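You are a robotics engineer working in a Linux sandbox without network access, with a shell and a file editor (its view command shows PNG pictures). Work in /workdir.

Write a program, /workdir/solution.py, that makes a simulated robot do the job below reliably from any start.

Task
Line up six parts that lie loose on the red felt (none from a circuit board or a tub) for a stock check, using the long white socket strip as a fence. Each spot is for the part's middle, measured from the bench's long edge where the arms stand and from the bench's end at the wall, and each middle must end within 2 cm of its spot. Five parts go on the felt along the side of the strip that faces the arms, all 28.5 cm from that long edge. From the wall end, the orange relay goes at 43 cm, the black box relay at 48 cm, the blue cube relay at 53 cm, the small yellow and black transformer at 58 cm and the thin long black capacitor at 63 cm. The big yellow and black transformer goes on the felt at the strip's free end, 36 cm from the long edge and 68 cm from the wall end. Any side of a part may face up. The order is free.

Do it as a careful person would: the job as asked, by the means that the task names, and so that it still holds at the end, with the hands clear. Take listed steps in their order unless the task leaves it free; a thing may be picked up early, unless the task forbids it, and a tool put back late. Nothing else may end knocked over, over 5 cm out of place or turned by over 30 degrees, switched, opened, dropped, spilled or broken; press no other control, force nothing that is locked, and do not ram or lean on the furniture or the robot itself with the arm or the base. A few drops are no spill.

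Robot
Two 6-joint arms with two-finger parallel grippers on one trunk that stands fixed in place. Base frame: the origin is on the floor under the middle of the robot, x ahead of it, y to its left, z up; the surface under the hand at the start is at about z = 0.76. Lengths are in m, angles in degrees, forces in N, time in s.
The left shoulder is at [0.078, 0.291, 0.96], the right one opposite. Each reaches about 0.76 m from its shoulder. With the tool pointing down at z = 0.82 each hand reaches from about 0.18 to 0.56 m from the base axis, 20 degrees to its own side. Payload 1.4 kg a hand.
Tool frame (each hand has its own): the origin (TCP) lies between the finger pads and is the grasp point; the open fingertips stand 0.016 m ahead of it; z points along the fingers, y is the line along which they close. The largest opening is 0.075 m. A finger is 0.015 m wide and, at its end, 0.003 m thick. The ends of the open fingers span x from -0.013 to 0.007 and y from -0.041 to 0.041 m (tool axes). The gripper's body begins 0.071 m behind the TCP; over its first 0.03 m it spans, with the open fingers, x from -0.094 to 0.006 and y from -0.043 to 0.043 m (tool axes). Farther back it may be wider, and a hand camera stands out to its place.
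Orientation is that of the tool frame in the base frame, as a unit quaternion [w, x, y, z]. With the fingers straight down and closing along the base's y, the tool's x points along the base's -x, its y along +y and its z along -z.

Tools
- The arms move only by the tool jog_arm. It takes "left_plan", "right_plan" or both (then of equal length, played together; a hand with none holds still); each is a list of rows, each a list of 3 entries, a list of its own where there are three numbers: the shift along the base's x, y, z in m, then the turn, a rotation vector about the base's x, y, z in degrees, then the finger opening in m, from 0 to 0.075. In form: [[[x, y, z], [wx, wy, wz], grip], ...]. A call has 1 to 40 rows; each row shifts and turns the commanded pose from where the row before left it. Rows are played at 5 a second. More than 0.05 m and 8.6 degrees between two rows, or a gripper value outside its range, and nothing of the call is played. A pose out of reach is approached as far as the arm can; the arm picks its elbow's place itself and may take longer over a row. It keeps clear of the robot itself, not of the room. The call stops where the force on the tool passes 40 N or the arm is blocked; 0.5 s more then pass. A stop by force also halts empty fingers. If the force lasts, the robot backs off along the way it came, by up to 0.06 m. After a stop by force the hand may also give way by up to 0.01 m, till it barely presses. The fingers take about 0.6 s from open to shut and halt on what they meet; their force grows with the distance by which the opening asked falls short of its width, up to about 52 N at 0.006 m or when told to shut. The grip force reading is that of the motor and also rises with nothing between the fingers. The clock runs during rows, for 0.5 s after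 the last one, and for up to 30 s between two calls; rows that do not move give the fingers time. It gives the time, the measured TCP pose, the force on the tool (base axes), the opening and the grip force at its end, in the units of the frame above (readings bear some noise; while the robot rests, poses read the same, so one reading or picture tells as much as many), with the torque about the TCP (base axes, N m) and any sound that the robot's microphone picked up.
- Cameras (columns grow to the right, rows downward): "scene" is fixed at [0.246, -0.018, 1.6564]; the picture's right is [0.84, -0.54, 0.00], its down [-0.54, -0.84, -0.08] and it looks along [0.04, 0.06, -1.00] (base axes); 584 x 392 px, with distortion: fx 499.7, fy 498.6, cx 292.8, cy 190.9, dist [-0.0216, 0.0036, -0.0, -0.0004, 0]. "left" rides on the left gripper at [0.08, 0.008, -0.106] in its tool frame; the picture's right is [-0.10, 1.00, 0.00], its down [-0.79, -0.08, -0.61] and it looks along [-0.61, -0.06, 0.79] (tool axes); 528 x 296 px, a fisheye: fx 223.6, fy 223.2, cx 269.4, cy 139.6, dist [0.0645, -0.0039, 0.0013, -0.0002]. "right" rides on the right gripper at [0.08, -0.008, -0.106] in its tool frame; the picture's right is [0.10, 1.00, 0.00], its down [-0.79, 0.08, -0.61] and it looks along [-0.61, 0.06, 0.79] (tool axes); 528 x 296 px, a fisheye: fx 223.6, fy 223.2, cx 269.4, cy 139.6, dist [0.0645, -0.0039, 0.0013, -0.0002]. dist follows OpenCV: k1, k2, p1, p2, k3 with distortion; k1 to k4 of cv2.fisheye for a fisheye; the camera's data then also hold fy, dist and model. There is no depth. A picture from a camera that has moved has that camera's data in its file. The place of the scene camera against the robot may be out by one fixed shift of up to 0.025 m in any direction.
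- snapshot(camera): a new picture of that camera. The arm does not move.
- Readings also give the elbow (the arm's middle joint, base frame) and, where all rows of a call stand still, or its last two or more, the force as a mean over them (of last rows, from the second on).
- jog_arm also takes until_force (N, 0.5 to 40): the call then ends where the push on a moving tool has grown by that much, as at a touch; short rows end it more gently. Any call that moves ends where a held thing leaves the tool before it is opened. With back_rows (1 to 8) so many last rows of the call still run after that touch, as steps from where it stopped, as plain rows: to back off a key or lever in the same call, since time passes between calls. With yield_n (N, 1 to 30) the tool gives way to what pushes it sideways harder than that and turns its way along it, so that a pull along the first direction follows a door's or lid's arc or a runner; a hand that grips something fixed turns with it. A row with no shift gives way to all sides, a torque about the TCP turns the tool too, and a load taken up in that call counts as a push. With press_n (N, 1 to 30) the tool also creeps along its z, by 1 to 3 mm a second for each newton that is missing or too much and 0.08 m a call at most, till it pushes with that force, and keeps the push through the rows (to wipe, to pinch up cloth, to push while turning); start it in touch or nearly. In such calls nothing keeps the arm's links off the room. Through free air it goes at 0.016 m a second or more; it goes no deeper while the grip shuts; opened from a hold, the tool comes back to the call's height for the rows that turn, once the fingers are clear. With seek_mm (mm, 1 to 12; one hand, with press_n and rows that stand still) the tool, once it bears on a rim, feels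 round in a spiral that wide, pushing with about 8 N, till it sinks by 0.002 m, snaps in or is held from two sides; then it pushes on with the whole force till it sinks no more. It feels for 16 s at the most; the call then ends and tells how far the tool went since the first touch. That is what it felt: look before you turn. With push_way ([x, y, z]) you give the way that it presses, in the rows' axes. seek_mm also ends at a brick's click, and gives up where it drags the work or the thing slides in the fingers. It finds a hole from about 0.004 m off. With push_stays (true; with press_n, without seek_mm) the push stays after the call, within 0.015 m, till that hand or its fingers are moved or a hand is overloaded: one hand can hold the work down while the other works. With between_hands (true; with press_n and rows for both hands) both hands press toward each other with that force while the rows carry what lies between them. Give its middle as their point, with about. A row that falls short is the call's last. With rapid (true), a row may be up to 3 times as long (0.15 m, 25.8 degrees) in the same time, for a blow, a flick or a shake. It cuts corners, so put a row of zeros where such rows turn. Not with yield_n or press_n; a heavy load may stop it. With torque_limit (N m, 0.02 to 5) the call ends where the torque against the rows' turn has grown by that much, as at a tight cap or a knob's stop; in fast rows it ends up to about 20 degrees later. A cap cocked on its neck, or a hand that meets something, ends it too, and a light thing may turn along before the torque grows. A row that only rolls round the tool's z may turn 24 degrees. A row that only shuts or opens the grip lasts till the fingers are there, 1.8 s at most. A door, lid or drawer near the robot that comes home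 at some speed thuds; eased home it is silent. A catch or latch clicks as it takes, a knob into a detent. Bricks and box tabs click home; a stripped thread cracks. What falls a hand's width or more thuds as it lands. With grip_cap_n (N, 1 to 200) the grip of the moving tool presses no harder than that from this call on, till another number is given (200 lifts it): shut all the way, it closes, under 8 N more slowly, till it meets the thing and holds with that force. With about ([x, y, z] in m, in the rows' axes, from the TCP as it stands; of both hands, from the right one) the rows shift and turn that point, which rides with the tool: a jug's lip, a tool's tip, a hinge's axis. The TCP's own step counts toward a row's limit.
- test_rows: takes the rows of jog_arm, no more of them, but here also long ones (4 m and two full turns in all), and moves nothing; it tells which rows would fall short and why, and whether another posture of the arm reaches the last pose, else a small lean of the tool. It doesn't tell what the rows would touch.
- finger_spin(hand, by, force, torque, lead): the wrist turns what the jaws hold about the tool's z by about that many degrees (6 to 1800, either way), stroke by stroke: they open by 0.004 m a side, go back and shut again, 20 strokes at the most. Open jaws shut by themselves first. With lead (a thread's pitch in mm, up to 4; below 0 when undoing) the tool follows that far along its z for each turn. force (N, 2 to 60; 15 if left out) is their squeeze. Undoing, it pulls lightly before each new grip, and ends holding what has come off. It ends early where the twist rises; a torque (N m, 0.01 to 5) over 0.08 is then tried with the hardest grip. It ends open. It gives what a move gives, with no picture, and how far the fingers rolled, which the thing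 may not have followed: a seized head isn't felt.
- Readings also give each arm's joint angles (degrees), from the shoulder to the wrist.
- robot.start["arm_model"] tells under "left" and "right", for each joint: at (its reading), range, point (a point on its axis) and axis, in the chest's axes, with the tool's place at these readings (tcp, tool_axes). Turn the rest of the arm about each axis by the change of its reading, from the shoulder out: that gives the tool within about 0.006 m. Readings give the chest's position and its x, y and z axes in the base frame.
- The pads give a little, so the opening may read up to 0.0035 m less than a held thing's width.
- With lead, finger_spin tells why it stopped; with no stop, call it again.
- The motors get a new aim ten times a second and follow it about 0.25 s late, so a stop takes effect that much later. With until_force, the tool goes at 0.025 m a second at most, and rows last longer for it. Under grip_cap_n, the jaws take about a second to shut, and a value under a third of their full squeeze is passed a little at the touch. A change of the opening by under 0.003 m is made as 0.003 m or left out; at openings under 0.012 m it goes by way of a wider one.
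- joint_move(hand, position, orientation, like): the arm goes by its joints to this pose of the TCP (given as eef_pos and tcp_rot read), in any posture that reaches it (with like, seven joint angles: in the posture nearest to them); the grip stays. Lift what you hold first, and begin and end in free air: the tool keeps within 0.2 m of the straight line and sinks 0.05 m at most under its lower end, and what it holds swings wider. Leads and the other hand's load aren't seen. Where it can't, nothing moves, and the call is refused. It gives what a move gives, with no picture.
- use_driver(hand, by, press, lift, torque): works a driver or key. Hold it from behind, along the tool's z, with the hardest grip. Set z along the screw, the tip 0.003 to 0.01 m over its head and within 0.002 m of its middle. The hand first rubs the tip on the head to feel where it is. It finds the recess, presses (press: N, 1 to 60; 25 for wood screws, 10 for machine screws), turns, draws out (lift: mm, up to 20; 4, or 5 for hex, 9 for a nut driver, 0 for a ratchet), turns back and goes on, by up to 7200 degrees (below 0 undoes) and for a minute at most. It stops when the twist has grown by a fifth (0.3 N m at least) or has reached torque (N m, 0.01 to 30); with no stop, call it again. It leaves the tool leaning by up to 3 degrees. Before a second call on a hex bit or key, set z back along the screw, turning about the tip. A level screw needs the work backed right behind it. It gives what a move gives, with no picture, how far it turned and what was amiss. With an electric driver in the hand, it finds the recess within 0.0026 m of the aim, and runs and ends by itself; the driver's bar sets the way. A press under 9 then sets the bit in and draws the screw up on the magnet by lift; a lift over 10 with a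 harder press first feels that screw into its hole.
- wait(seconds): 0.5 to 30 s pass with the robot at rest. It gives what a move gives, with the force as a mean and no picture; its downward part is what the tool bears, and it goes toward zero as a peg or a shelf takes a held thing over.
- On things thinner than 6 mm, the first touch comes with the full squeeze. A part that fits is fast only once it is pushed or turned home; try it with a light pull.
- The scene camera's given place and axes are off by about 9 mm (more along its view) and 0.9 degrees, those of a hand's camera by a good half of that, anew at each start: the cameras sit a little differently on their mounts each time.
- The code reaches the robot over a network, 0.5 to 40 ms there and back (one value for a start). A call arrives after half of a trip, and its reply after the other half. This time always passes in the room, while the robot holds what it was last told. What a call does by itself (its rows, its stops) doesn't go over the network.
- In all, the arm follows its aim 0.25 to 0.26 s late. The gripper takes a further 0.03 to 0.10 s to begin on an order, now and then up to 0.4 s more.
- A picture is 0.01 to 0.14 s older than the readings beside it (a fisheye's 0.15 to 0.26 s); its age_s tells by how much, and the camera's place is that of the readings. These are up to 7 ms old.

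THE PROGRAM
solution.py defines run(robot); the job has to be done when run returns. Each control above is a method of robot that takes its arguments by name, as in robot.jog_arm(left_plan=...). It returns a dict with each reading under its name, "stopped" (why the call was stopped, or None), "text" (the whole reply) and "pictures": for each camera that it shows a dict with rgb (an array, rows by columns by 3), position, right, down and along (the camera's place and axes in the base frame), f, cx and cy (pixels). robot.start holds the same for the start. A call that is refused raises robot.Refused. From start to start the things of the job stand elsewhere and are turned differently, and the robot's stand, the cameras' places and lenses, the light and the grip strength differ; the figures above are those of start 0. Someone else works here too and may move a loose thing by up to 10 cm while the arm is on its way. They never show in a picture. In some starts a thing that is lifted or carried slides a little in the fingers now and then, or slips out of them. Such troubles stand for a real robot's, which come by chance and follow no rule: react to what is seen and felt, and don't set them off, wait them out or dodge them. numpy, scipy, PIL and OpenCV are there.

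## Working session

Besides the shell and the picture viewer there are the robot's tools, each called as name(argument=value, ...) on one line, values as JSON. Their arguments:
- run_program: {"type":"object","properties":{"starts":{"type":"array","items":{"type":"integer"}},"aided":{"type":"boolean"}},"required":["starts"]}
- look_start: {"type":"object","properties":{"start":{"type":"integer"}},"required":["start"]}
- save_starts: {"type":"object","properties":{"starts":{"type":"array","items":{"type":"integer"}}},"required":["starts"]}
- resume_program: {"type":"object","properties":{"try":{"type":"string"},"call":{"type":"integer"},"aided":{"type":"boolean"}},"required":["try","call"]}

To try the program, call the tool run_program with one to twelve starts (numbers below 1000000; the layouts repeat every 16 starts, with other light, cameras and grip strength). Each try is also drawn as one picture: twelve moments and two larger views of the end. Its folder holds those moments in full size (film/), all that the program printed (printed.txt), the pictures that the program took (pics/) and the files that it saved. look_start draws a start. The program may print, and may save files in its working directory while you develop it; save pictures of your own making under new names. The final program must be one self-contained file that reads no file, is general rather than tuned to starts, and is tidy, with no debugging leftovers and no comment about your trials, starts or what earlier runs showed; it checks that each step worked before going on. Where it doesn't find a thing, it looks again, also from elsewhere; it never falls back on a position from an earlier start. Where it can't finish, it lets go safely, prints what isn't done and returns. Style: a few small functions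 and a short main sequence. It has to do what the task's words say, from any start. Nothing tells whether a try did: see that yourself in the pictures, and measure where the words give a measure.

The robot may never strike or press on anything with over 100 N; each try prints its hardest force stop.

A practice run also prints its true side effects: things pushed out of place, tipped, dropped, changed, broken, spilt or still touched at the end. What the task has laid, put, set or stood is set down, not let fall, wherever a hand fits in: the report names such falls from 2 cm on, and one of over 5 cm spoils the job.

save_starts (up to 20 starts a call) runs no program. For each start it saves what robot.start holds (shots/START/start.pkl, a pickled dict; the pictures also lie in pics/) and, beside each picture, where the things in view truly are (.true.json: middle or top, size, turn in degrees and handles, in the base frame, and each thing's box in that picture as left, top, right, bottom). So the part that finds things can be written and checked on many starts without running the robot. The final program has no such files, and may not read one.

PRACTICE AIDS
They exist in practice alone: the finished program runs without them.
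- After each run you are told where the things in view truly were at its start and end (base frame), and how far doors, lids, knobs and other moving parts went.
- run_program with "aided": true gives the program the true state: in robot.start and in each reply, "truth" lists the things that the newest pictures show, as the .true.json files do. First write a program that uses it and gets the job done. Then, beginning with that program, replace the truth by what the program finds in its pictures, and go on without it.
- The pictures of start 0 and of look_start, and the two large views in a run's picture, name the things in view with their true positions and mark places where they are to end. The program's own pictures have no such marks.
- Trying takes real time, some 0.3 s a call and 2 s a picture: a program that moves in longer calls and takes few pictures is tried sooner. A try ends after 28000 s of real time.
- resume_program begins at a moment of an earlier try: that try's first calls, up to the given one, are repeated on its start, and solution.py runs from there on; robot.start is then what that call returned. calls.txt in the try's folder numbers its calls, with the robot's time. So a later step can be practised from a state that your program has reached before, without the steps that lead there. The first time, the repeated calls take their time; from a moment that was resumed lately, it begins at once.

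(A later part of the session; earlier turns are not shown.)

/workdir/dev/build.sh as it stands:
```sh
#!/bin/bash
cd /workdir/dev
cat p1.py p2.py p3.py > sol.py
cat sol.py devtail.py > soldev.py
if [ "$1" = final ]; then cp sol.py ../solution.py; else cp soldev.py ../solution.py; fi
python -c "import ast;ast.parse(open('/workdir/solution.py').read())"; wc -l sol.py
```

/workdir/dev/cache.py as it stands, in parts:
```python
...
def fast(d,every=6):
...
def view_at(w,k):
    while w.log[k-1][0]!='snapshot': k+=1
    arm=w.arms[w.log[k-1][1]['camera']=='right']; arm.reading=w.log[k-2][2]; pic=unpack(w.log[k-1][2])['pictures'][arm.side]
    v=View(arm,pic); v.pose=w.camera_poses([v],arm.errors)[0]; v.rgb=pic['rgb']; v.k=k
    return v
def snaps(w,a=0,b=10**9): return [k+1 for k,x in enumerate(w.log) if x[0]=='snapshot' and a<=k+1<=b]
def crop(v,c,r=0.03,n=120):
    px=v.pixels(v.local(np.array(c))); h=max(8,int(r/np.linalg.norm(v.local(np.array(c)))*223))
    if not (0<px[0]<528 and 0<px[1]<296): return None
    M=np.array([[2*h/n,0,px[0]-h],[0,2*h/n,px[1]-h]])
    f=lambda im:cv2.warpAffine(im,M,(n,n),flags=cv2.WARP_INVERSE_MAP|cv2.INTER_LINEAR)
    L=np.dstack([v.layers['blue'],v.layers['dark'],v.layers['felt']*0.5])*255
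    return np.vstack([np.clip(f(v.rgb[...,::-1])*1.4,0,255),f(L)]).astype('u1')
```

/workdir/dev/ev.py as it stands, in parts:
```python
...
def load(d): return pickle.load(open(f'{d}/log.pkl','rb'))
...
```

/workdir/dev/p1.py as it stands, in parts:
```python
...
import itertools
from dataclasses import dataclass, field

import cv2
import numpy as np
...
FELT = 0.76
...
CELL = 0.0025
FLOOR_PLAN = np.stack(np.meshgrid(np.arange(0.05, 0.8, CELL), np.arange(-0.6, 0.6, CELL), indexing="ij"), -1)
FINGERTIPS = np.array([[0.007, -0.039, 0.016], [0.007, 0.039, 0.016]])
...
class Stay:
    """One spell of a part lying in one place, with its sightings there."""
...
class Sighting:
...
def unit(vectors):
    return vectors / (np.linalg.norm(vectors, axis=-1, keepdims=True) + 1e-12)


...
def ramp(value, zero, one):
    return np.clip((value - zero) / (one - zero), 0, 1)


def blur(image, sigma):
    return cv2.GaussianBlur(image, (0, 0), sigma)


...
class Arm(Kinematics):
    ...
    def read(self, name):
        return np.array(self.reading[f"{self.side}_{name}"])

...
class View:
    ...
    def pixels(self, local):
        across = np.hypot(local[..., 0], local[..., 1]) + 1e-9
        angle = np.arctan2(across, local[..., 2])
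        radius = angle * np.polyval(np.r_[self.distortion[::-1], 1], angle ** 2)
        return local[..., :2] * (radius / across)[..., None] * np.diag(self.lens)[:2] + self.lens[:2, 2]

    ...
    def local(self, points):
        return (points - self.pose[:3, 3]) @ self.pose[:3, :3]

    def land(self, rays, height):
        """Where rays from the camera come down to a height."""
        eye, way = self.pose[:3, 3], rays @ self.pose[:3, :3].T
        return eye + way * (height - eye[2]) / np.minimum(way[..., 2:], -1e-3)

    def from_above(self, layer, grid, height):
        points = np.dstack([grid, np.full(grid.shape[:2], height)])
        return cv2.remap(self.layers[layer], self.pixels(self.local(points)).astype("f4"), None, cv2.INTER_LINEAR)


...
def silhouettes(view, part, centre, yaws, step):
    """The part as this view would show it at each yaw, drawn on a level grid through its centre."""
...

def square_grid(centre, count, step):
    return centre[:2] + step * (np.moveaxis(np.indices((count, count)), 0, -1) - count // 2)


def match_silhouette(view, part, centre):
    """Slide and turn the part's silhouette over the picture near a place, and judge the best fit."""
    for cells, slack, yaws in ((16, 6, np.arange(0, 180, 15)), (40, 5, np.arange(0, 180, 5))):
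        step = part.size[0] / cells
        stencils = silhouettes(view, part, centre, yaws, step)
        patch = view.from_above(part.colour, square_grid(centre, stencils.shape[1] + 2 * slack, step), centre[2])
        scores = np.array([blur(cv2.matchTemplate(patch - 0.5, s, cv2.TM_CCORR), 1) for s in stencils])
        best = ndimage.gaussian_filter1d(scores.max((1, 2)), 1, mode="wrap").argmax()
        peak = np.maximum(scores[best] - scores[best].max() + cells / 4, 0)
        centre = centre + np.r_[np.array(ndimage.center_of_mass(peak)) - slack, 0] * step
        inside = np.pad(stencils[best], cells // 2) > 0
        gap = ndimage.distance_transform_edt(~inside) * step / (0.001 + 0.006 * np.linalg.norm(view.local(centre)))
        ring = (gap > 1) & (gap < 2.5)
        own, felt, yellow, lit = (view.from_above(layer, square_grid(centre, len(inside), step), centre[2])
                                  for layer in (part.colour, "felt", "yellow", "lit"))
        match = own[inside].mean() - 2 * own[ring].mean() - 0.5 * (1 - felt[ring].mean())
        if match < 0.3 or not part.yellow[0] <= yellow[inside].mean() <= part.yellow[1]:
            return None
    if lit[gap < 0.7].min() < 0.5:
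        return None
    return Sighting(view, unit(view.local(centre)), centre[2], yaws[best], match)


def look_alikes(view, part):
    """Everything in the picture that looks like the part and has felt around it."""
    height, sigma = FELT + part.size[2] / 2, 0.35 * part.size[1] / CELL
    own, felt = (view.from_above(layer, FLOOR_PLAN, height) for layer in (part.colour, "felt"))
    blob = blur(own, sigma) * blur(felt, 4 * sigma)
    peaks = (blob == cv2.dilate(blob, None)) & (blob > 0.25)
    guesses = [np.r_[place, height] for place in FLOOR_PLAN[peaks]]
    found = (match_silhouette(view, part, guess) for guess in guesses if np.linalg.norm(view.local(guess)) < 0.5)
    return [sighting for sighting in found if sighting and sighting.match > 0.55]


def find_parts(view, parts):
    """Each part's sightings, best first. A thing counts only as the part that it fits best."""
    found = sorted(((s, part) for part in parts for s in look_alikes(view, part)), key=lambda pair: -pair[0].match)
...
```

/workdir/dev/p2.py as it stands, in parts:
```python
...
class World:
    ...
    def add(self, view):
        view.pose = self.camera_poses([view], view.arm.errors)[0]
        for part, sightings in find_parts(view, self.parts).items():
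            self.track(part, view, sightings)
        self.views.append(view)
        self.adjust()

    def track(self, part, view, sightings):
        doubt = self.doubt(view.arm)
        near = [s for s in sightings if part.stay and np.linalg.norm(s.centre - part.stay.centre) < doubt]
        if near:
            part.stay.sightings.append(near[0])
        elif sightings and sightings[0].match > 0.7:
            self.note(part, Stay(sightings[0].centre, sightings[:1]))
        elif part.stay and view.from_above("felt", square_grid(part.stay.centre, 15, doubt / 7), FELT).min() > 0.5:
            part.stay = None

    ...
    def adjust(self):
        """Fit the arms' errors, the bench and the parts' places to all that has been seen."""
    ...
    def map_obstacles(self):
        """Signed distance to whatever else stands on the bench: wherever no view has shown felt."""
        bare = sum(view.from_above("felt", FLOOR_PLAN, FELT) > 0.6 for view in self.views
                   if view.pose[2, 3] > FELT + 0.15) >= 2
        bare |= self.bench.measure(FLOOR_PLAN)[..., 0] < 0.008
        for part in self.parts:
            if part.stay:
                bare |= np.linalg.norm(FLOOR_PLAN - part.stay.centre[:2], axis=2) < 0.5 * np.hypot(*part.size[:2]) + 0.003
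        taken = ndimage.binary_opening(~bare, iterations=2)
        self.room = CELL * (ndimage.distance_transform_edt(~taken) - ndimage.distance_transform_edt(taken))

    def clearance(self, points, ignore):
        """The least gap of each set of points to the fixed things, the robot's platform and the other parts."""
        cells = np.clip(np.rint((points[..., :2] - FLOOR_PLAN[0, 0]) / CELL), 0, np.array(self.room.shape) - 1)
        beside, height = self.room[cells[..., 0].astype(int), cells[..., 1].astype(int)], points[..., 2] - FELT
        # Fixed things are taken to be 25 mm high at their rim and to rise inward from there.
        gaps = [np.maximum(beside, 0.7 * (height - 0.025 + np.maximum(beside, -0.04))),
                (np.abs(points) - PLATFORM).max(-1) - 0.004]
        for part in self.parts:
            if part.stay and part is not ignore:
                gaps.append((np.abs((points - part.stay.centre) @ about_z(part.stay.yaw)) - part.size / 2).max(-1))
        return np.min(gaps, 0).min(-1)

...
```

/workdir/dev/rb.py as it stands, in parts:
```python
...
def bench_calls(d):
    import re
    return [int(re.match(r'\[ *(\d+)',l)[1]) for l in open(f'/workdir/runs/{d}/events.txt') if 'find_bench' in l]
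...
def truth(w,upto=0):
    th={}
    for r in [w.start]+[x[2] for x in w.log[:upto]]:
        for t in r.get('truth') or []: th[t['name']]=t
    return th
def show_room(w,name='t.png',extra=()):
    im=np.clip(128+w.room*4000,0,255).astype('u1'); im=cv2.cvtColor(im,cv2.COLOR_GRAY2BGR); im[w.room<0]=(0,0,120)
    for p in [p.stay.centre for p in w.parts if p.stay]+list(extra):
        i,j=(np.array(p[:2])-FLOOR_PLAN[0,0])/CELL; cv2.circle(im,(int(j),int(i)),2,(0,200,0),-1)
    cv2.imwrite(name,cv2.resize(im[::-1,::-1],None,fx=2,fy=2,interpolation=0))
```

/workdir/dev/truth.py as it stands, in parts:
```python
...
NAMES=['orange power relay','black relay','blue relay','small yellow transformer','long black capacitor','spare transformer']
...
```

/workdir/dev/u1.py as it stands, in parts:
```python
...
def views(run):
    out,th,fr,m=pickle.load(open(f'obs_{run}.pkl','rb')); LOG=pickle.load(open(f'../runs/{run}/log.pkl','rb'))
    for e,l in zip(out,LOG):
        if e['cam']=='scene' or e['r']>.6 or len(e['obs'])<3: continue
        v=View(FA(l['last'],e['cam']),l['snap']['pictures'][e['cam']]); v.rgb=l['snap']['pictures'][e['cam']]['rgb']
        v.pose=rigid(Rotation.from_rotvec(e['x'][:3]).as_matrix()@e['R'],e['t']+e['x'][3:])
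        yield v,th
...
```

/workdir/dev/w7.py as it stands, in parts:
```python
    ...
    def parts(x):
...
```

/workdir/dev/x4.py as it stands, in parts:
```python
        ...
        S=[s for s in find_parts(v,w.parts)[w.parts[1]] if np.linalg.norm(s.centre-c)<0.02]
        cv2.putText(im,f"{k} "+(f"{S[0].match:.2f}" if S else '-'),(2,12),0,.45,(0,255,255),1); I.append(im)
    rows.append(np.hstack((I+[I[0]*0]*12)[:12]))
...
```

View /workdir/dev/t.png

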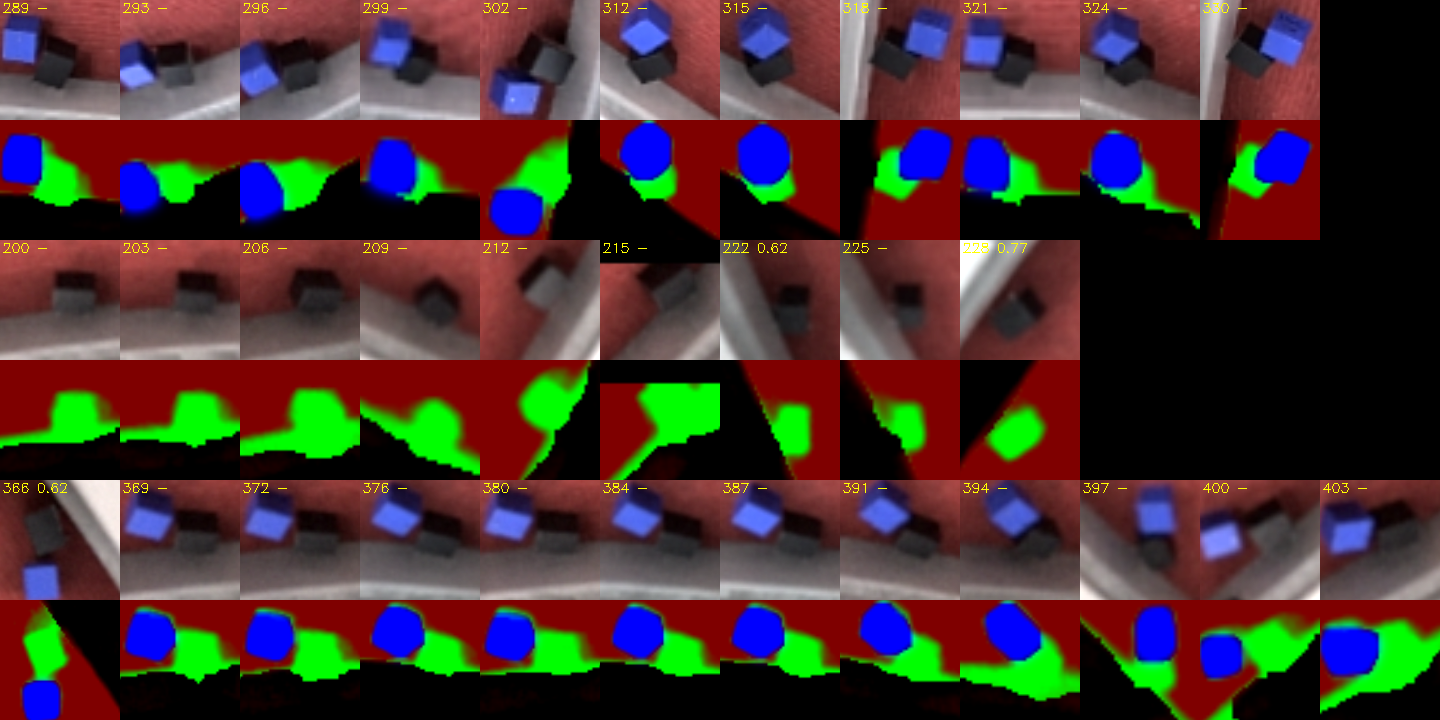

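```bash
cd /workdir/dev; cp p1.py p1_v10.py; cp p2.py p2_v10.py; cp p3.py p3_v10.py; python - <<'E'
s=open('p1.py').read()
a=s.index('def square_grid'); 
s=s[:a]+'''def square_grid(centre, count, step):
    return centre + step * (np.dstack([*np.indices((count, count)), np.full((count, count), count // 2)]) - count // 2)


def match_silhouette(view, part, centre, telling):
    """Slide and turn the part's silhouette over the picture near a place, and judge the best fit.

    telling(points) weighs how much the picture says at each point."""
    for cells, slack, yaws in ((16, 6, np.arange(0, 180, 15)), (40, 5, np.arange(0, 180, 5))):
        step = part.size[0] / cells
        stencils = silhouettes(view, part, centre, yaws, step)
        grid = square_grid(centre, stencils.shape[1] + 2 * slack, step)
        patch = np.float32((view.sample(part.colour, grid) - 0.5) * telling(grid))
        scores = np.array([blur(cv2.matchTemplate(patch, stencil, cv2.TM_CCORR), 1) for stencil in stencils])
        best = ndimage.gaussian_filter1d(scores.max((1, 2)), 1, mode="wrap").argmax()
        peak = np.maximum(scores[best] - scores[best].max() + cells / 4, 0)
        centre = centre + np.r_[np.array(ndimage.center_of_mass(peak)) - slack, 0] * step
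        inside = np.pad(stencils[best], cells // 2) > 0
        gap = ndimage.distance_transform_edt(~inside) * step / (0.001 + 0.006 * np.linalg.norm(view.local(centre)))
        ring, grid = (gap > 1) & (gap < 2.5), square_grid(centre, len(inside), step)
        weight = telling(grid) + 1e-6
        own, yellow, own_around, felt_around = (
            np.average(view.sample(layer, grid), weights=weight * area)
            for layer, area in ((part.colour, inside), ("yellow", inside), (part.colour, ring), ("felt", ring)))
        match = own - 2 * own_around - 0.5 * (1 - felt_around) - HID * (1 - weight[inside].mean()) - HID2 * (1 - weight[ring].mean())
        if match < 0.3 or not part.yellow[0] <= yellow <= part.yellow[1]:
            return None
    if view.sample("lit", grid)[gap < 0.7].min() < 0.5:
        return None
    return Sighting(view, unit(view.local(centre)), centre[2], yaws[best], match)


HID, HID2 = 0.3, 0.1


def look_alikes(view, part, telling):
    """Everything in the picture that looks like the part and has felt around it."""
    grid, sigma = FLOOR_PLAN + (0, 0, part.size[2] / 2), 0.35 * part.size[1] / CELL
    blob = blur(view.sample(part.colour, grid), sigma) * blur(view.sample("felt", grid), 4 * sigma)
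    guesses = grid[(blob == cv2.dilate(blob, None)) & (blob > 0.25)]
    found = (match_silhouette(view, part, guess, telling)
             for guess in guesses if np.linalg.norm(view.local(guess)) < 0.5)
    return [sighting for sighting in found if sighting and sighting.match > 0.55]


def everywhere(points):
    return np.ones(points.shape[:-1])
'''
s=s.replace('''    def from_above(self, layer, grid, height):
        points = np.dstack([grid, np.full(grid.shape[:2], height)])
        return cv2.remap(self.layers[layer], self.pixels(self.local(points)).astype("f4"), None, cv2.INTER_LINEAR)
''','''    def sample(self, layer, grid):
        """What a colour layer shows at a grid of points in the room."""
        return cv2.remap(self.layers[layer], self.pixels(self.local(grid)).astype("f4"), None, cv2.INTER_LINEAR)
''')
s=s.replace('''FLOOR_PLAN = np.stack(np.meshgrid(np.arange(0.05, 0.8, CELL), np.arange(-0.6, 0.6, CELL), indexing="ij"), -1)''',
'''FLOOR_PLAN = np.dstack(np.meshgrid(np.arange(0.05, 0.8, CELL), np.arange(-0.6, 0.6, CELL), [FELT], indexing="ij"))''')
open('p1.py','w').write(s)
s=open('p2.py').read()
s=s.replace('''        for part, sightings in find_parts(view, self.parts).items():
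            self.track(part, view, sightings)
        self.views.append(view)
        self.adjust()
''','''        for part, sightings in self.find_parts(view).items():
            self.track(part, view, sightings)
        self.views.append(view)
        self.adjust()

    def find_parts(self, view):
        """Each part's sightings, best first. A thing counts only as the part that it fits best."""
        found = []
        for part in self.parts:
            weighings = [everywhere] + [partial(self.sees_felt, view, part)] * (self.room is not None)
            found += [(sighting, part) for telling in weighings for sighting in look_alikes(view, part, telling)]
        found.sort(key=lambda pair: -pair[0].match)
        sightings = {part: [] for part in self.parts}
        for k, (sighting, part) in enumerate(found):
            if all(np.linalg.norm(sighting.centre - better.centre) > 0.012 for better, _ in found[:k]):
                sightings[part].append(sighting)
        return sightings

    def sees_felt(self, view, part, points):
        """Whether the view would show bare felt at these points, were the part not there."""
        heights = FELT + np.array([0, 0.005, 0.01, 0.015, 0.02, 0.027])[:, None]
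        return ramp(self.clearance(view.land(view.local(points)[..., None, :], heights), part), 0.001, 0.003)
''')
s=s.replace('''view.from_above("felt", square_grid(part.stay.centre, 15, doubt / 7), FELT).min() > 0.5''','''view.sample("felt", square_grid(np.r_[part.stay.centre[:2], FELT], 15, doubt / 7)).min() > 0.5''')
s=s.replace('''view.from_above("felt", FLOOR_PLAN, FELT) > 0.6 for view in self.views
                   if view.pose''','''view.sample("felt", FLOOR_PLAN) > 0.6 for view in self.views if view.pose''')
s=s.replace('''np.linalg.norm(FLOOR_PLAN - part.stay.centre[:2], axis=2) < 0.5''','''np.linalg.norm((FLOOR_PLAN - part.stay.centre)[..., :2], axis=2) < 0.5''')
s=s.replace('''np.rint((points[..., :2] - FLOOR_PLAN[0, 0]) / CELL)''','''np.rint((points - FLOOR_PLAN[0, 0])[..., :2] / CELL)''')
open('p2.py','w').write(s)
s=open('p1.py').read()
s=s.replace('from dataclasses import dataclass, field\n','from dataclasses import dataclass, field\nfrom functools import partial\n')
open('p1.py','w').write(s)
E
./build.sh; sed -i 's/np.array(p\[:2\])-FLOOR_PLAN\[0,0\]/np.array(p[:2])-FLOOR_PLAN[0,0,:2]/' rb.py
cat > x5.py <<'E'
# weighted vs plain detector on cached runs, with other parts' stays from truth
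from cache import *
import time
def set_truth(w,k):
    th=truth(w,k)
    for p,n in zip(w.parts,NAMES):
        t=th.get(n)
        if t is None: p.stay=None; continue
        p.stay=Stay(np.array(t['centre']))
        yaw=t['yaw']+(90 if n in('black relay','long black capacitor') else 0)
        p.stay.sightings=[type('S',(),dict(distance=1,match=1,yaw=yaw,view=None))()]
def prepare(d):
    w=fast(d); first=bench_calls(d)[-1]
    w.views=[view_at(w,k) for k in snaps(w,0,first)]
    set_truth(w,first); w.map_obstacles()
    return w,first
if __name__=='__main__':
  out=[]
  for d in sys.argv[2:]:
    w,first=prepare(d); t0=time.time(); n=0
    for k in snaps(w,first+1):
        v=view_at(w,k); set_truth(w,k); n+=1
        for i,p in enumerate(w.parts):
            c=p.stay.centre
            px=v.pixels(v.local(c)); vis=10<px[0]<518 and 10<px[1]<200 and np.linalg.norm(v.local(c))<0.4
            out.append((d,k,i,'T',vis,np.linalg.norm(v.local(c)),c))
            for tag,tell in (('P',everywhere),('W',partial(w.sees_felt,v,p))):
                for s in look_alikes(v,p,tell):
                    near=min(range(6),key=lambda j:np.linalg.norm((w.parts[j].stay.centre-s.centre)[:2]))
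                    out.append((d,k,i,tag,s.match,s.centre-c,near,np.linalg.norm((w.parts[near].stay.centre-s.centre)[:2]),s.centre))
    print(d,n,(time.time()-t0)/n,flush=True)
  pickle.dump(out,open(sys.argv[1],'wb'))
E
export OMP_NUM_THREADS=1
(python x5.py A.pkl 010_start1005 010_start1007 010_start1001 009_start33 009_start34 009_start36 &
python x5.py B.pkl 010_start1011 009_start37 009_start38 009_start40 009_start46 009_start47 010_start42 010_start43 010_start52; wait)
```

```text
927 sol.py
010_start1011 43 3.191936492919922
009_start37 16 3.8405967503786087
009_start38 16 4.227651357650757
009_start40 16 4.1446525901556015
010_start1005 122 2.8422300092509536
009_start46 20 5.169545519351959
009_start47 19 4.664754842457018
Still running in the background as job /tmp/bash_jobs.1000/62a8e31c149f (pid 5786).
```

```bash
cat /tmp/bash_jobs.1000/62a8e31c149f/stdout; cat /tmp/bash_jobs.1000/62a8e31c149f/stderr; cd /workdir/dev; cat > x6.py <<'E'
import pickle,sys,numpy as np,collections
np.set_printoptions(precision=1,suppress=True,linewidth=200)
out=sum((pickle.load(open(f,'rb')) for f in sys.argv[1:]),[])
G=collections.defaultdict(list)
for o in out: G[o[:2]].append(o)
stat=collections.Counter(); err=collections.defaultdict(list); fp=[]
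for key,L in G.items():
    for mode in ('P','PW'):
        F=sorted([o for o in L if o[3] in mode],key=lambda o:-o[4]); kept=[o for k,o in enumerate(F) if all(np.linalg.norm(o[8]-b[8])>0.012 for b in F[:k])]
        for t in L:
            if t[3]!='T': continue
            i=t[2]; mine=[o for o in kept if o[2]==i]; good=[o for o in mine if np.linalg.norm(o[5][:2])<0.018]
            stat[i,mode,'vis']+=t[4]; stat[i,mode,'found']+=bool(good) and t[4]; stat[i,mode,'found.7']+=bool(good) and t[4] and good[0][4]>0.7
            if mode=='PW':
                P=[o for o in L if o[3]=='P' and o[2]==i and np.linalg.norm(o[5][:2])<0.018]
                if good and P and good[0][3]=='W': err[i].append(np.linalg.norm(good[0][8]-max(P,key=lambda o:o[4])[8])*1000)
            for o in mine:
                if o not in good if False else all(o is not g for g in good):
                    stat[i,mode,'fp']+=1; stat[i,mode,'fp.7']+=o[4]>0.7
                    if o[4]>0.7 and mode=='PW': fp.append((key,i,o[3],round(o[4],2),o[6],round(o[7]*1000),(o[8][:2]*1000).round().tolist(),bool(good)))
for i in range(6): print(i,[[int(stat[i,m,k]) for k in ('vis','found','found.7','fp','fp.7')] for m in ('P','PW')],'shift W-P',len(err[i]),np.percentile(err[i],[50,90,100]) if err[i] else '')
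for f in fp[:60]: print(f)
E
```

```text
927 sol.py
010_start1011 43 3.191936492919922
009_start37 16 3.8405967503786087
009_start38 16 4.227651357650757
009_start40 16 4.1446525901556015
010_start1005 122 2.8422300092509536
009_start46 20 5.169545519351959
009_start47 19 4.664754842457018
010_start42 19 4.049983677111174
010_start43 16 3.6141314059495926
010_start52 19 3.7927643499876322
010_start1007 129 3.6323464693025103
010_start1001 43 3.8015587939772497
009_start33 18 3.8618863026301065
009_start34 20 3.5935704350471496
009_start36 21 3.700522195725214
```

```bash
cd /workdir/dev; python x6.py A.pkl B.pkl
```

```text
0 [[307, 271, 242, 2, 0], [307, 279, 272, 4, 0]] shift W-P 254 [0.8 2.3 4. ]
1 [[344, 173, 153, 7, 0], [344, 211, 176, 40, 0]] shift W-P 66 [0.  0.6 2.1]
2 [[346, 321, 257, 0, 0], [346, 340, 330, 0, 0]] shift W-P 203 [0.3 2.  3.3]
3 [[430, 385, 343, 3, 1], [430, 404, 368, 58, 1]] shift W-P 111 [0. 0. 1.]
4 [[380, 262, 203, 1, 0], [380, 346, 309, 44, 1]] shift W-P 136 [0.3 1.6 4.4]
5 [[298, 232, 166, 0, 0], [298, 249, 214, 1, 0]] shift W-P 180 [0.7 4.4 9.3]
(('010_start1005', 584), 4, 'W', np.float64(0.73), 0, 26, [469.0, -136.0], True)
(('010_start1001', 365), 3, 'W', np.float64(0.71), 4, 39, [532.0, 98.0], False)
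```

```bash
cd /workdir/dev; cat > x7.py <<'E'
from x5 import *
rows=[]
for d,a,b in (('010_start1005',286,330),('010_start1007',192,230),('010_start1007',365,420)):
    w,_=prepare(d); I=[]
    for k in snaps(w,a,b):
        v=view_at(w,k); set_truth(w,k); p=w.parts[1]; c=p.stay.centre
        if crop(v,c) is None or np.linalg.norm(v.local(c))>0.42: continue
        tell=partial(w.sees_felt,v,p)
        g=square_grid(c,120,0.0005); px=v.pixels(v.local(g)).astype('f4')
        rgb=np.clip(cv2.remap(v.rgb[...,::-1].copy(),px,None,1)*1.4,0,255)
        L=np.dstack([1-tell(g),v.sample('dark',g),v.sample('felt',g)*.5])*255
        im=np.vstack([rgb,L]).astype('u1')
        S=[s for s in look_alikes(v,p,tell) if np.linalg.norm(s.centre-c)<0.02]
        s=match_silhouette(v,p,c,tell)
        cv2.putText(im,f"{k} "+(f"{S[0].match:.2f}" if S else '-')+(f" {s.match:.2f}" if s else ' -'),(2,12),0,.4,(0,255,255),1)
        if s: cv2.putText(im,str(np.round((s.centre-c)[:2]*1000)),(2,116),0,.4,(0,255,255),1)
        I.append(im)
    rows.append(np.hstack((I+[I[0]*0]*12)[:12]))
cv2.imwrite('t.png',np.vstack(rows))
E
OMP_NUM_THREADS=1 python x7.py
```

```text
(no output)
```

View /workdir/dev/t.png

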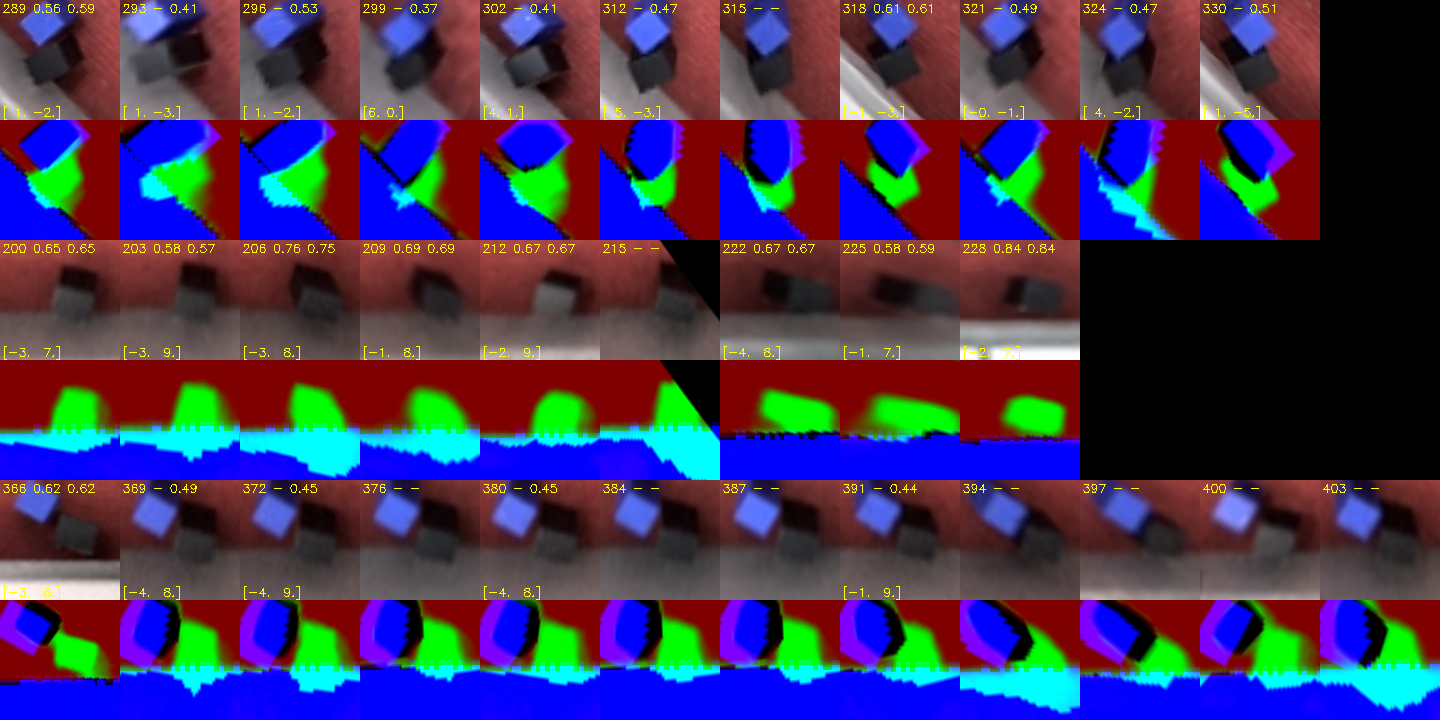

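```bash
cd /workdir/dev; cat > x8.py <<'E'
from x5 import *
import collections
out=sum((pickle.load(open(f,'rb')) for f in ('A.pkl','B.pkl')),[])
off={}
for d in set(o[0] for o in out):
    off[d]=np.median([o[5] for o in out if o[0]==d and o[3]=='P' and o[4]>0.75 and np.linalg.norm(o[5][:2])<0.018],0)*(1,1,0)
pickle.dump(off,open('off.pkl','wb')); print({k:(v[:2]*1000).round().tolist() for k,v in off.items()})
fp=[o for o in out if o[3]=='W' and o[7]>0.014+np.linalg.norm(off[o[0]])]
print(len(fp)); fp.sort(key=lambda o:-o[4]); seen=collections.Counter(); I=[]; W={}
for o in fp:
    key=(o[0],)+tuple((o[8][:2]*50).round())
    seen[key]+=1
    if seen[key]>1 or len(I)>=36: continue
    w=W.get(o[0]) or W.setdefault(o[0],fast(o[0])); v=view_at(w,o[1]); im=crop(v,o[8])
    cv2.putText(im,f"{o[0][9:]} {o[1]} p{o[2]} {o[4]:.2f}",(2,12),0,.35,(0,255,255),1); I.append(im)
    if len(W)>4: W.pop(next(iter(W)))
I+=[I[0]*0]*(-len(I)%12)
cv2.imwrite('t.png',np.vstack([np.hstack(I[k:k+12]) for k in range(0,len(I),12)]))
E
OMP_NUM_THREADS=1 python x8.py
```

```text
{'009_start46': [-2.0, 6.0], '010_start1001': [1.0, -6.0], '010_start1007': [-3.0, 8.0], '009_start36': [-0.0, -6.0], '010_start1005': [0.0, -4.0], '009_start33': [-1.0, -1.0], '010_start52': [1.0, -4.0], '010_start42': [-1.0, 0.0], '009_start38': [-1.0, 2.0], '010_start43': [1.0, 0.0], '009_start40': [-0.0, 2.0], '009_start47': [-3.0, 9.0], '009_start34': [2.0, -4.0], '009_start37': [-0.0, 6.0], '010_start1011': [-3.0, 2.0]}
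147
```

View /workdir/dev/t.png

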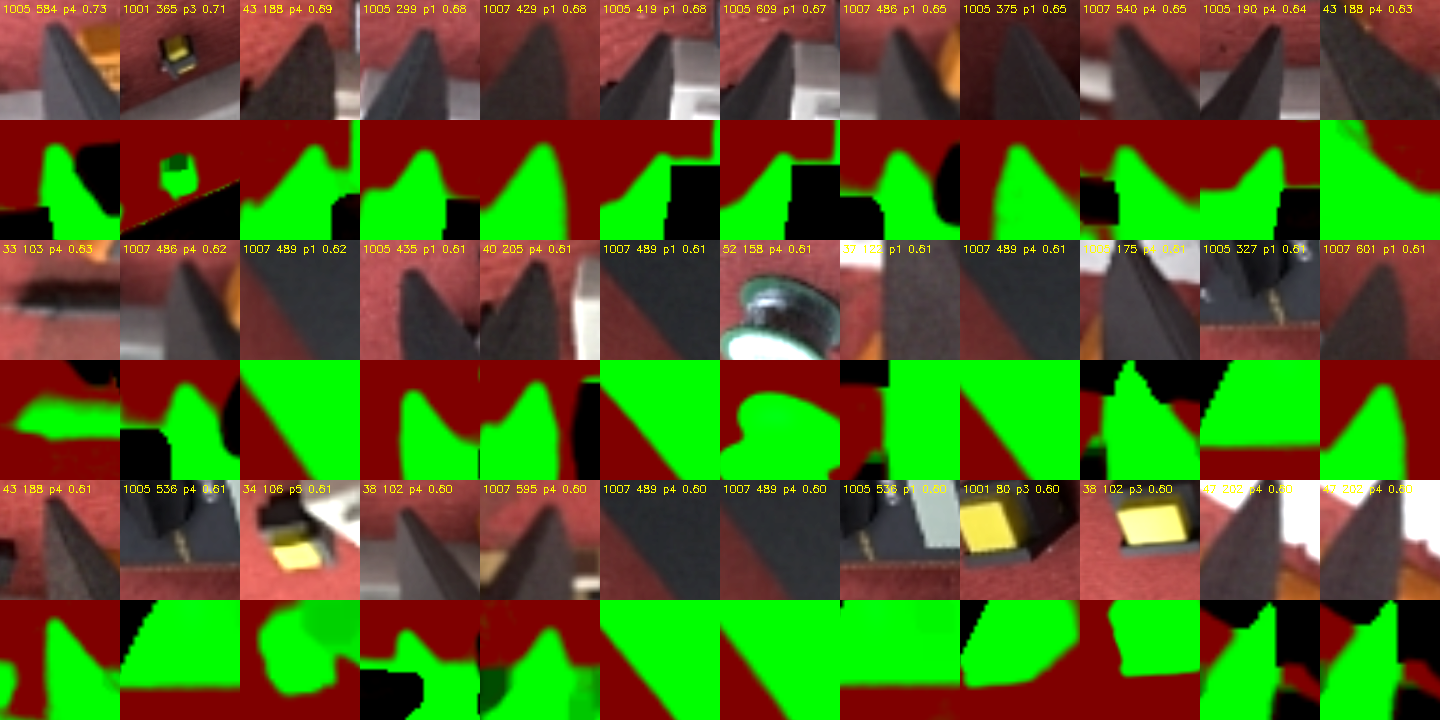

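```bash
cd /workdir/dev; python - <<'E'
s=open('p1.py').read()
s=s.replace('''        match = own - 2 * own_around - 0.5 * (1 - felt_around) - HID * (1 - weight[inside].mean()) - HID2 * (1 - weight[ring].mean())
        if match < 0.3 or not part.yellow[0] <= yellow <= part.yellow[1]:
            return None
    if view.sample("lit", grid)[gap < 0.7].min() < 0.5:
        return None
    return Sighting(view, unit(view.local(centre)), centre[2], yaws[best], match)


HID, HID2 = 0.3, 0.1
''','''        match = own - 2 * own_around - 0.5 * (1 - felt_around)
        if match < LOW or weight[inside].mean() < 0.25 or not part.yellow[0] <= yellow <= part.yellow[1]:
            return None
    at_finger = np.linalg.norm(view.land(view.tips, centre[2]) - centre, axis=1).min() < 0.7 * part.size[0]
    if at_finger or view.sample("lit", grid)[gap < 0.7].min() < 0.5:
        return None
    s = Sighting(view, unit(view.local(centre)), centre[2], yaws[best], match)
    s.c = (own, own_around, felt_around, weight[inside].mean(), weight[ring].mean(), s.distance)
    return s


LOW = 0.1
''')
s=s.replace('''             for guess in guesses if np.linalg.norm(view.local(guess)) < 0.5)
    return [sighting for sighting in found if sighting and sighting.match > 0.55]''','''             for guess in guesses
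             if np.linalg.norm(view.local(guess)) < 0.5 and telling(square_grid(guess, 3, part.size[1] / 3)).any())
    return [sighting for sighting in found if sighting and sighting.match > LOW]''')
open('p1.py','w').write(s)
s=open('x5.py').read()
s=s.replace("def set_truth(w,k):","OFF=pickle.load(open('off.pkl','rb'))\ndef set_truth(w,k):").replace("Stay(np.array(t['centre']))","Stay(np.array(t['centre'])+OFF.get(w.d,0))").replace("w=fast(d); first","w=fast(d); w.d=d; first")
s=s.replace("for tag,tell in (('P',everywhere),('W',partial(w.sees_felt,v,p))):","for tag,tell in (('W',partial(w.sees_felt,v,p)),):").replace("[:2]),s.centre))","[:2]),s.centre,s.c))")
open('x5.py','w').write(s)
E
./build.sh; export OMP_NUM_THREADS=1
(python x5.py A2.pkl 010_start1005 010_start1001 009_start33 009_start34 009_start36 009_start37 009_start38 &
python x5.py B2.pkl 010_start1007 010_start1011  009_start40 009_start46 009_start47 010_start42 010_start43 010_start52; wait)
```

```text
931 sol.py
010_start1005 122 1.9203145894847933
010_start1007 129 2.081155956253525
010_start1001 43 2.404628554055857
010_start1011 43 2.773855353510657
009_start33 18 2.999298267894321
009_start40 16 3.5596195310354233
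009_start34 20 2.776057720184326
009_start36 21 2.589038020088559
009_start46 20 2.949869978427887
009_start37 16 2.7475201785564423
009_start47 19 2.783083953355488
Still running in the background as job /tmp/bash_jobs.1000/deb92db3eca0 (pid 6202).
```

```bash
sleep 200; cd /workdir/dev; cat > x9.py <<'E'
import pickle,sys,numpy as np,collections
np.set_printoptions(precision=2,suppress=True,linewidth=200)
out=sum((pickle.load(open(f,'rb')) for f in ('A2.pkl','B2.pkl')),[])
W=[o for o in out if o[3]=='W']
hard=[o for o in W if o[2]==1 and np.linalg.norm(o[5][:2])<0.008 and ((o[0].endswith('1005') and o[1]>286) or (o[0].endswith('1007') and o[1]>192))]
T=[o for o in out if o[3]=='T' and o[2]==1 and o[4] and ((o[0].endswith('1005') and o[1]>286) or (o[0].endswith('1007') and o[1]>192))]
fp=[o for o in W if o[7]>0.022]
other=[o for o in W if o[7]<=0.022 and np.linalg.norm(o[5][:2])>0.012]
print(len(T),len(hard),len(fp),len(other))
C=lambda L:np.array([o[9] for o in L])
for nm,L in (('hard',hard),('fp',fp),('other',other)): print(nm,'\n',np.percentile(C(L),[5,25,50,75,95],axis=0))
for a,b,c,wi,wr in ((2,.5,0,.25,0),(2,.5,0,.45,.3),(1,.5,0,.45,.3),(1,.25,0,.45,.3),(1,0,0,.45,.3),(1,.5,.3,.4,.3),(1,.5,0,.55,.3),(1,.5,0,.45,.4)):
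    f=lambda L:(lambda X:(X[:,0]-a*X[:,1]-b*(1-X[:,2])-c*(1-X[:,3]))*(X[:,3]>wi)*(X[:,4]>wr))(C(L))
    print((a,b,c,wi,wr),[(t,int((f(hard)>t).sum()),int((f(fp)>t).sum()),int((f(other)>t).sum())) for t in (.45,.55,.6,.65,.7)])
E
python x9.py
```

```text
156 145 2124 50
hard 
 [[0.72 0.01 0.76 0.41 0.32 0.26]
 [0.82 0.04 0.84 0.59 0.36 0.3 ]
 [0.88 0.07 0.88 0.72 0.41 0.34]
 [0.92 0.11 0.91 0.83 0.5  0.37]
 [0.94 0.16 0.96 0.94 0.65 0.41]]
fp 
 [[0.31 0.04 0.68 0.32 0.43 0.33]
 [0.42 0.08 0.81 0.57 0.56 0.39]
 [0.73 0.12 0.88 1.   0.95 0.43]
 [0.87 0.18 0.92 1.   1.   0.47]
 [0.96 0.31 0.96 1.   1.   0.49]]
other 
 [[0.56 0.02 0.64 0.32 0.32 0.27]
 [0.74 0.06 0.72 0.53 0.56 0.35]
 [0.87 0.18 0.79 0.65 0.64 0.4 ]
 [0.92 0.25 0.85 0.81 0.71 0.43]
 [0.97 0.32 0.92 0.97 0.82 0.47]]
(2, 0.5, 0, 0.25, 0) [(0.45, 138, 465, 19), (0.55, 123, 222, 11), (0.6, 100, 150, 5), (0.65, 69, 90, 3), (0.7, 45, 58, 1)]
(2, 0.5, 0, 0.45, 0.3) [(0.45, 129, 297, 16), (0.55, 115, 123, 8), (0.6, 92, 91, 3), (0.65, 64, 54, 1), (0.7, 43, 35, 0)]
(1, 0.5, 0, 0.45, 0.3) [(0.45, 133, 1008, 36), (0.55, 131, 540, 19), (0.6, 128, 290, 16), (0.65, 116, 158, 8), (0.7, 86, 84, 3)]
(1, 0.25, 0, 0.45, 0.3) [(0.45, 134, 1135, 40), (0.55, 131, 791, 33), (0.6, 130, 501, 22), (0.65, 127, 268, 16), (0.7, 114, 141, 8)]
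(1, 0, 0, 0.45, 0.3) [(0.45, 134, 1163, 41), (0.55, 134, 1041, 38), (0.6, 132, 871, 33), (0.65, 130, 500, 27), (0.7, 127, 262, 15)]
(1, 0.5, 0.3, 0.4, 0.3) [(0.45, 135, 869, 24), (0.55, 114, 346, 9), (0.6, 96, 161, 6), (0.65, 59, 70, 3), (0.7, 35, 21, 1)]
(1, 0.5, 0, 0.55, 0.3) [(0.45, 118, 886, 30), (0.55, 116, 462, 17), (0.6, 113, 236, 15), (0.65, 104, 124, 7), (0.7, 77, 67, 2)]
(1, 0.5, 0, 0.45, 0.4) [(0.45, 72, 992, 34), (0.55, 71, 525, 19), (0.6, 69, 279, 16), (0.65, 64, 149, 8), (0.7, 47, 75, 3)]
```

```bash
cd /workdir/dev; cat > x10.py <<'E'
from x5 import *
import collections
out=sum((pickle.load(open(f,'rb')) for f in ('A2.pkl','B2.pkl')),[])
fp=[o for o in out if o[3]=='W' and o[7]>0.022 and o[4]>0.55 and o[9][3]>0.45 and o[9][4]>0.3]
print(len(fp),collections.Counter(o[2] for o in fp), np.histogram([o[9][5] for o in fp],[0,.3,.35,.4,.45,.6])[0]); fp.sort(key=lambda o:-o[4]); seen=collections.Counter(); I=[]; W={}
for o in fp:
    key=(o[0],)+tuple((o[8][:2]*50).round())
    seen[key]+=1
    if seen[key]>1 or len(I)>=36: continue
    w=W.get(o[0]) or W.setdefault(o[0],fast(o[0])); v=view_at(w,o[1]); im=crop(v,o[8])
    cv2.putText(im,f"{o[0][9:]} {o[1]} p{o[2]} {o[4]:.2f}",(2,12),0,.35,(0,255,255),1);cv2.putText(im,"%.2f %.2f d%.2f"%o[9][3:],(2,115),0,.35,(0,255,255),1); I.append(im)
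    if len(W)>4: W.pop(next(iter(W)))
I+=[I[0]*0]*(-len(I)%12)
cv2.imwrite('t.png',np.vstack([np.hstack(I[k:k+12]) for k in range(0,len(I),12)]))
E
OMP_NUM_THREADS=1 python x10.py
```

```text
123 Counter({4: 66, 1: 54, 3: 3}) [ 2 10 42 50 19]
```

View /workdir/dev/t.png

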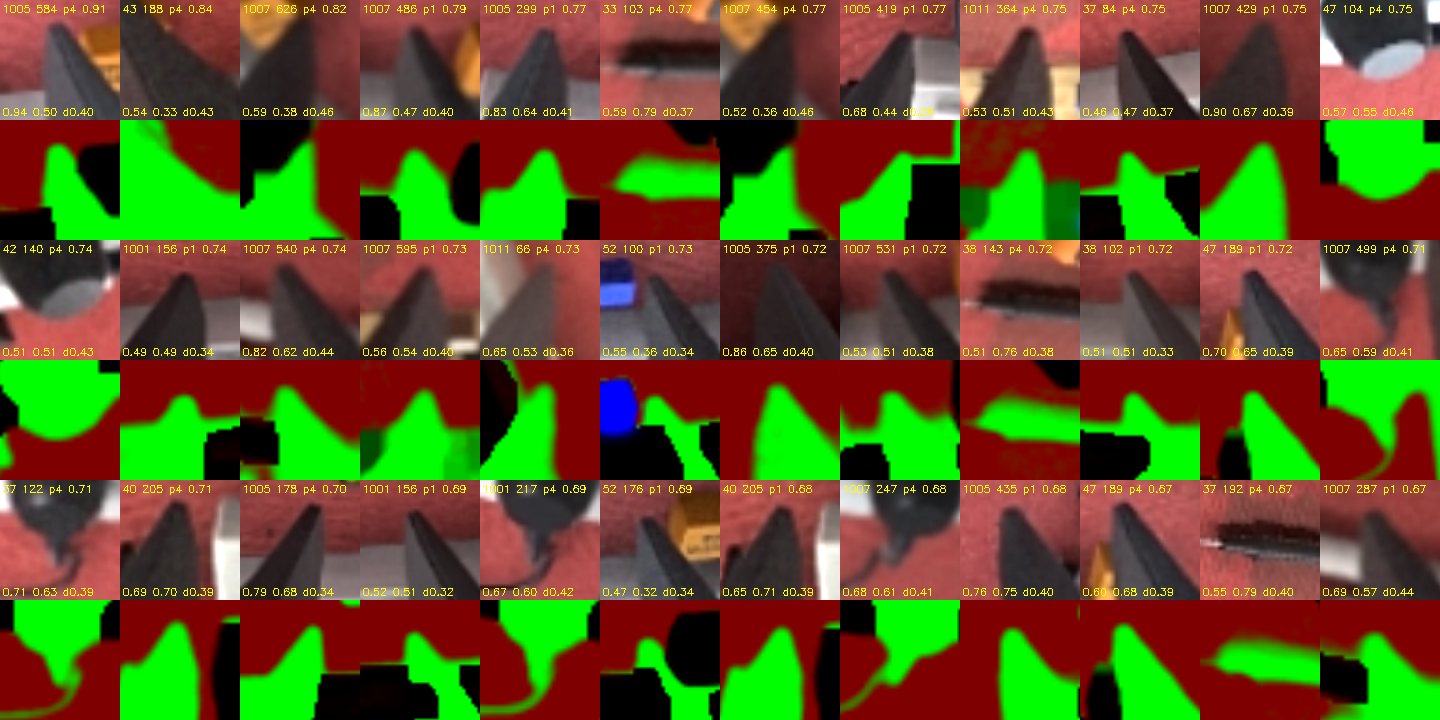

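```bash
cd /workdir/dev; python - <<'E'
s=open('p1.py').read()
s=s.replace('''    at_finger = np.linalg.norm(view.land(view.tips, centre[2]) - centre, axis=1).min() < 0.7 * part.size[0]
    if at_finger or view.sample''','''    if view.sample''')
s=s.replace("weight[inside].mean() < 0.25","weight[inside].mean() < 0.35")
open('p1.py','w').write(s)
s=open('p2.py').read()
a=s.index('    def sees_felt'); b=s.index('    def track')
s=s[:a]+'''    def sees_felt(self, view, part, points):
        """Whether the view would show bare felt at these points, close by and clear of the fingers, but for the part."""
        rays, heights = view.local(points), FELT + np.array([0, 0.005, 0.01, 0.015, 0.02, 0.027])[:, None]
        close = (view.pixels(rays)[..., 1] < view.pixels(view.tips)[:, 1].min() - 8) & (np.linalg.norm(rays, axis=-1) < 0.4)
        return close * ramp(self.clearance(view.land(rays[..., None, :], heights), part), 0.001, 0.003)

'''+s[b:]
open('p2.py','w').write(s)
E
./build.sh; export OMP_NUM_THREADS=1
(python x5.py A2.pkl 010_start1005 010_start1001 009_start33 009_start34 009_start36 009_start37 009_start38 &
python x5.py B2.pkl 010_start1007 010_start1011  009_start40 009_start46 009_start47 010_start42 010_start43 010_start52; wait) | tail -3; python x9.py; python x10.py
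```

```text
931 sol.py
010_start43 16 0.6810017675161362
009_start38 16 0.8395150005817413
010_start52 19 0.926691356458162
156 92 370 6
hard 
 [[0.75 0.01 0.77 0.46 0.32 0.26]
 [0.84 0.03 0.85 0.63 0.37 0.29]
 [0.91 0.07 0.89 0.75 0.45 0.31]
 [0.93 0.11 0.92 0.87 0.58 0.34]
 [0.95 0.15 0.96 0.97 0.66 0.37]]
fp 
 [[0.32 0.04 0.8  0.41 0.46 0.29]
 [0.37 0.08 0.9  0.82 0.71 0.32]
 [0.4  0.09 0.91 1.   1.   0.35]
 [0.5  0.1  0.92 1.   1.   0.37]
 [0.89 0.18 0.95 1.   1.   0.4 ]]
other 
 [[0.8  0.09 0.75 0.49 0.41 0.26]
 [0.85 0.19 0.77 0.58 0.56 0.26]
 [0.93 0.2  0.79 0.63 0.6  0.27]
 [0.94 0.21 0.8  0.67 0.62 0.32]
 [0.95 0.24 0.81 0.69 0.64 0.34]]
(2, 0.5, 0, 0.25, 0) [(0.45, 89, 53, 1), (0.55, 82, 35, 1), (0.6, 73, 31, 1), (0.65, 58, 23, 1), (0.7, 43, 13, 0)]
(2, 0.5, 0, 0.45, 0.3) [(0.45, 85, 44, 1), (0.55, 78, 29, 1), (0.6, 69, 25, 1), (0.65, 55, 18, 1), (0.7, 41, 11, 0)]
(1, 0.5, 0, 0.45, 0.3) [(0.45, 86, 72, 6), (0.55, 86, 56, 3), (0.6, 84, 38, 3), (0.65, 79, 28, 1), (0.7, 69, 19, 1)]
(1, 0.25, 0, 0.45, 0.3) [(0.45, 86, 74, 6), (0.55, 86, 69, 5), (0.6, 85, 54, 4), (0.65, 84, 38, 3), (0.7, 79, 23, 1)]
(1, 0, 0, 0.45, 0.3) [(0.45, 86, 74, 6), (0.55, 86, 73, 6), (0.6, 86, 67, 5), (0.65, 85, 54, 4), (0.7, 84, 38, 3)]
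(1, 0.5, 0.3, 0.4, 0.3) [(0.45, 88, 65, 3), (0.55, 84, 40, 1), (0.6, 76, 24, 0), (0.65, 49, 13, 0), (0.7, 32, 9, 0)]
(1, 0.5, 0, 0.55, 0.3) [(0.45, 78, 58, 5), (0.55, 78, 44, 2), (0.6, 76, 29, 2), (0.65, 71, 20, 0), (0.7, 62, 15, 0)]
(1, 0.5, 0, 0.45, 0.4) [(0.45, 50, 67, 5), (0.55, 50, 51, 2), (0.6, 48, 34, 2), (0.65, 43, 24, 0), (0.7, 36, 17, 0)]
29 Counter({4: 18, 1: 7, 3: 4}) [ 2  1 26  0  0]
```

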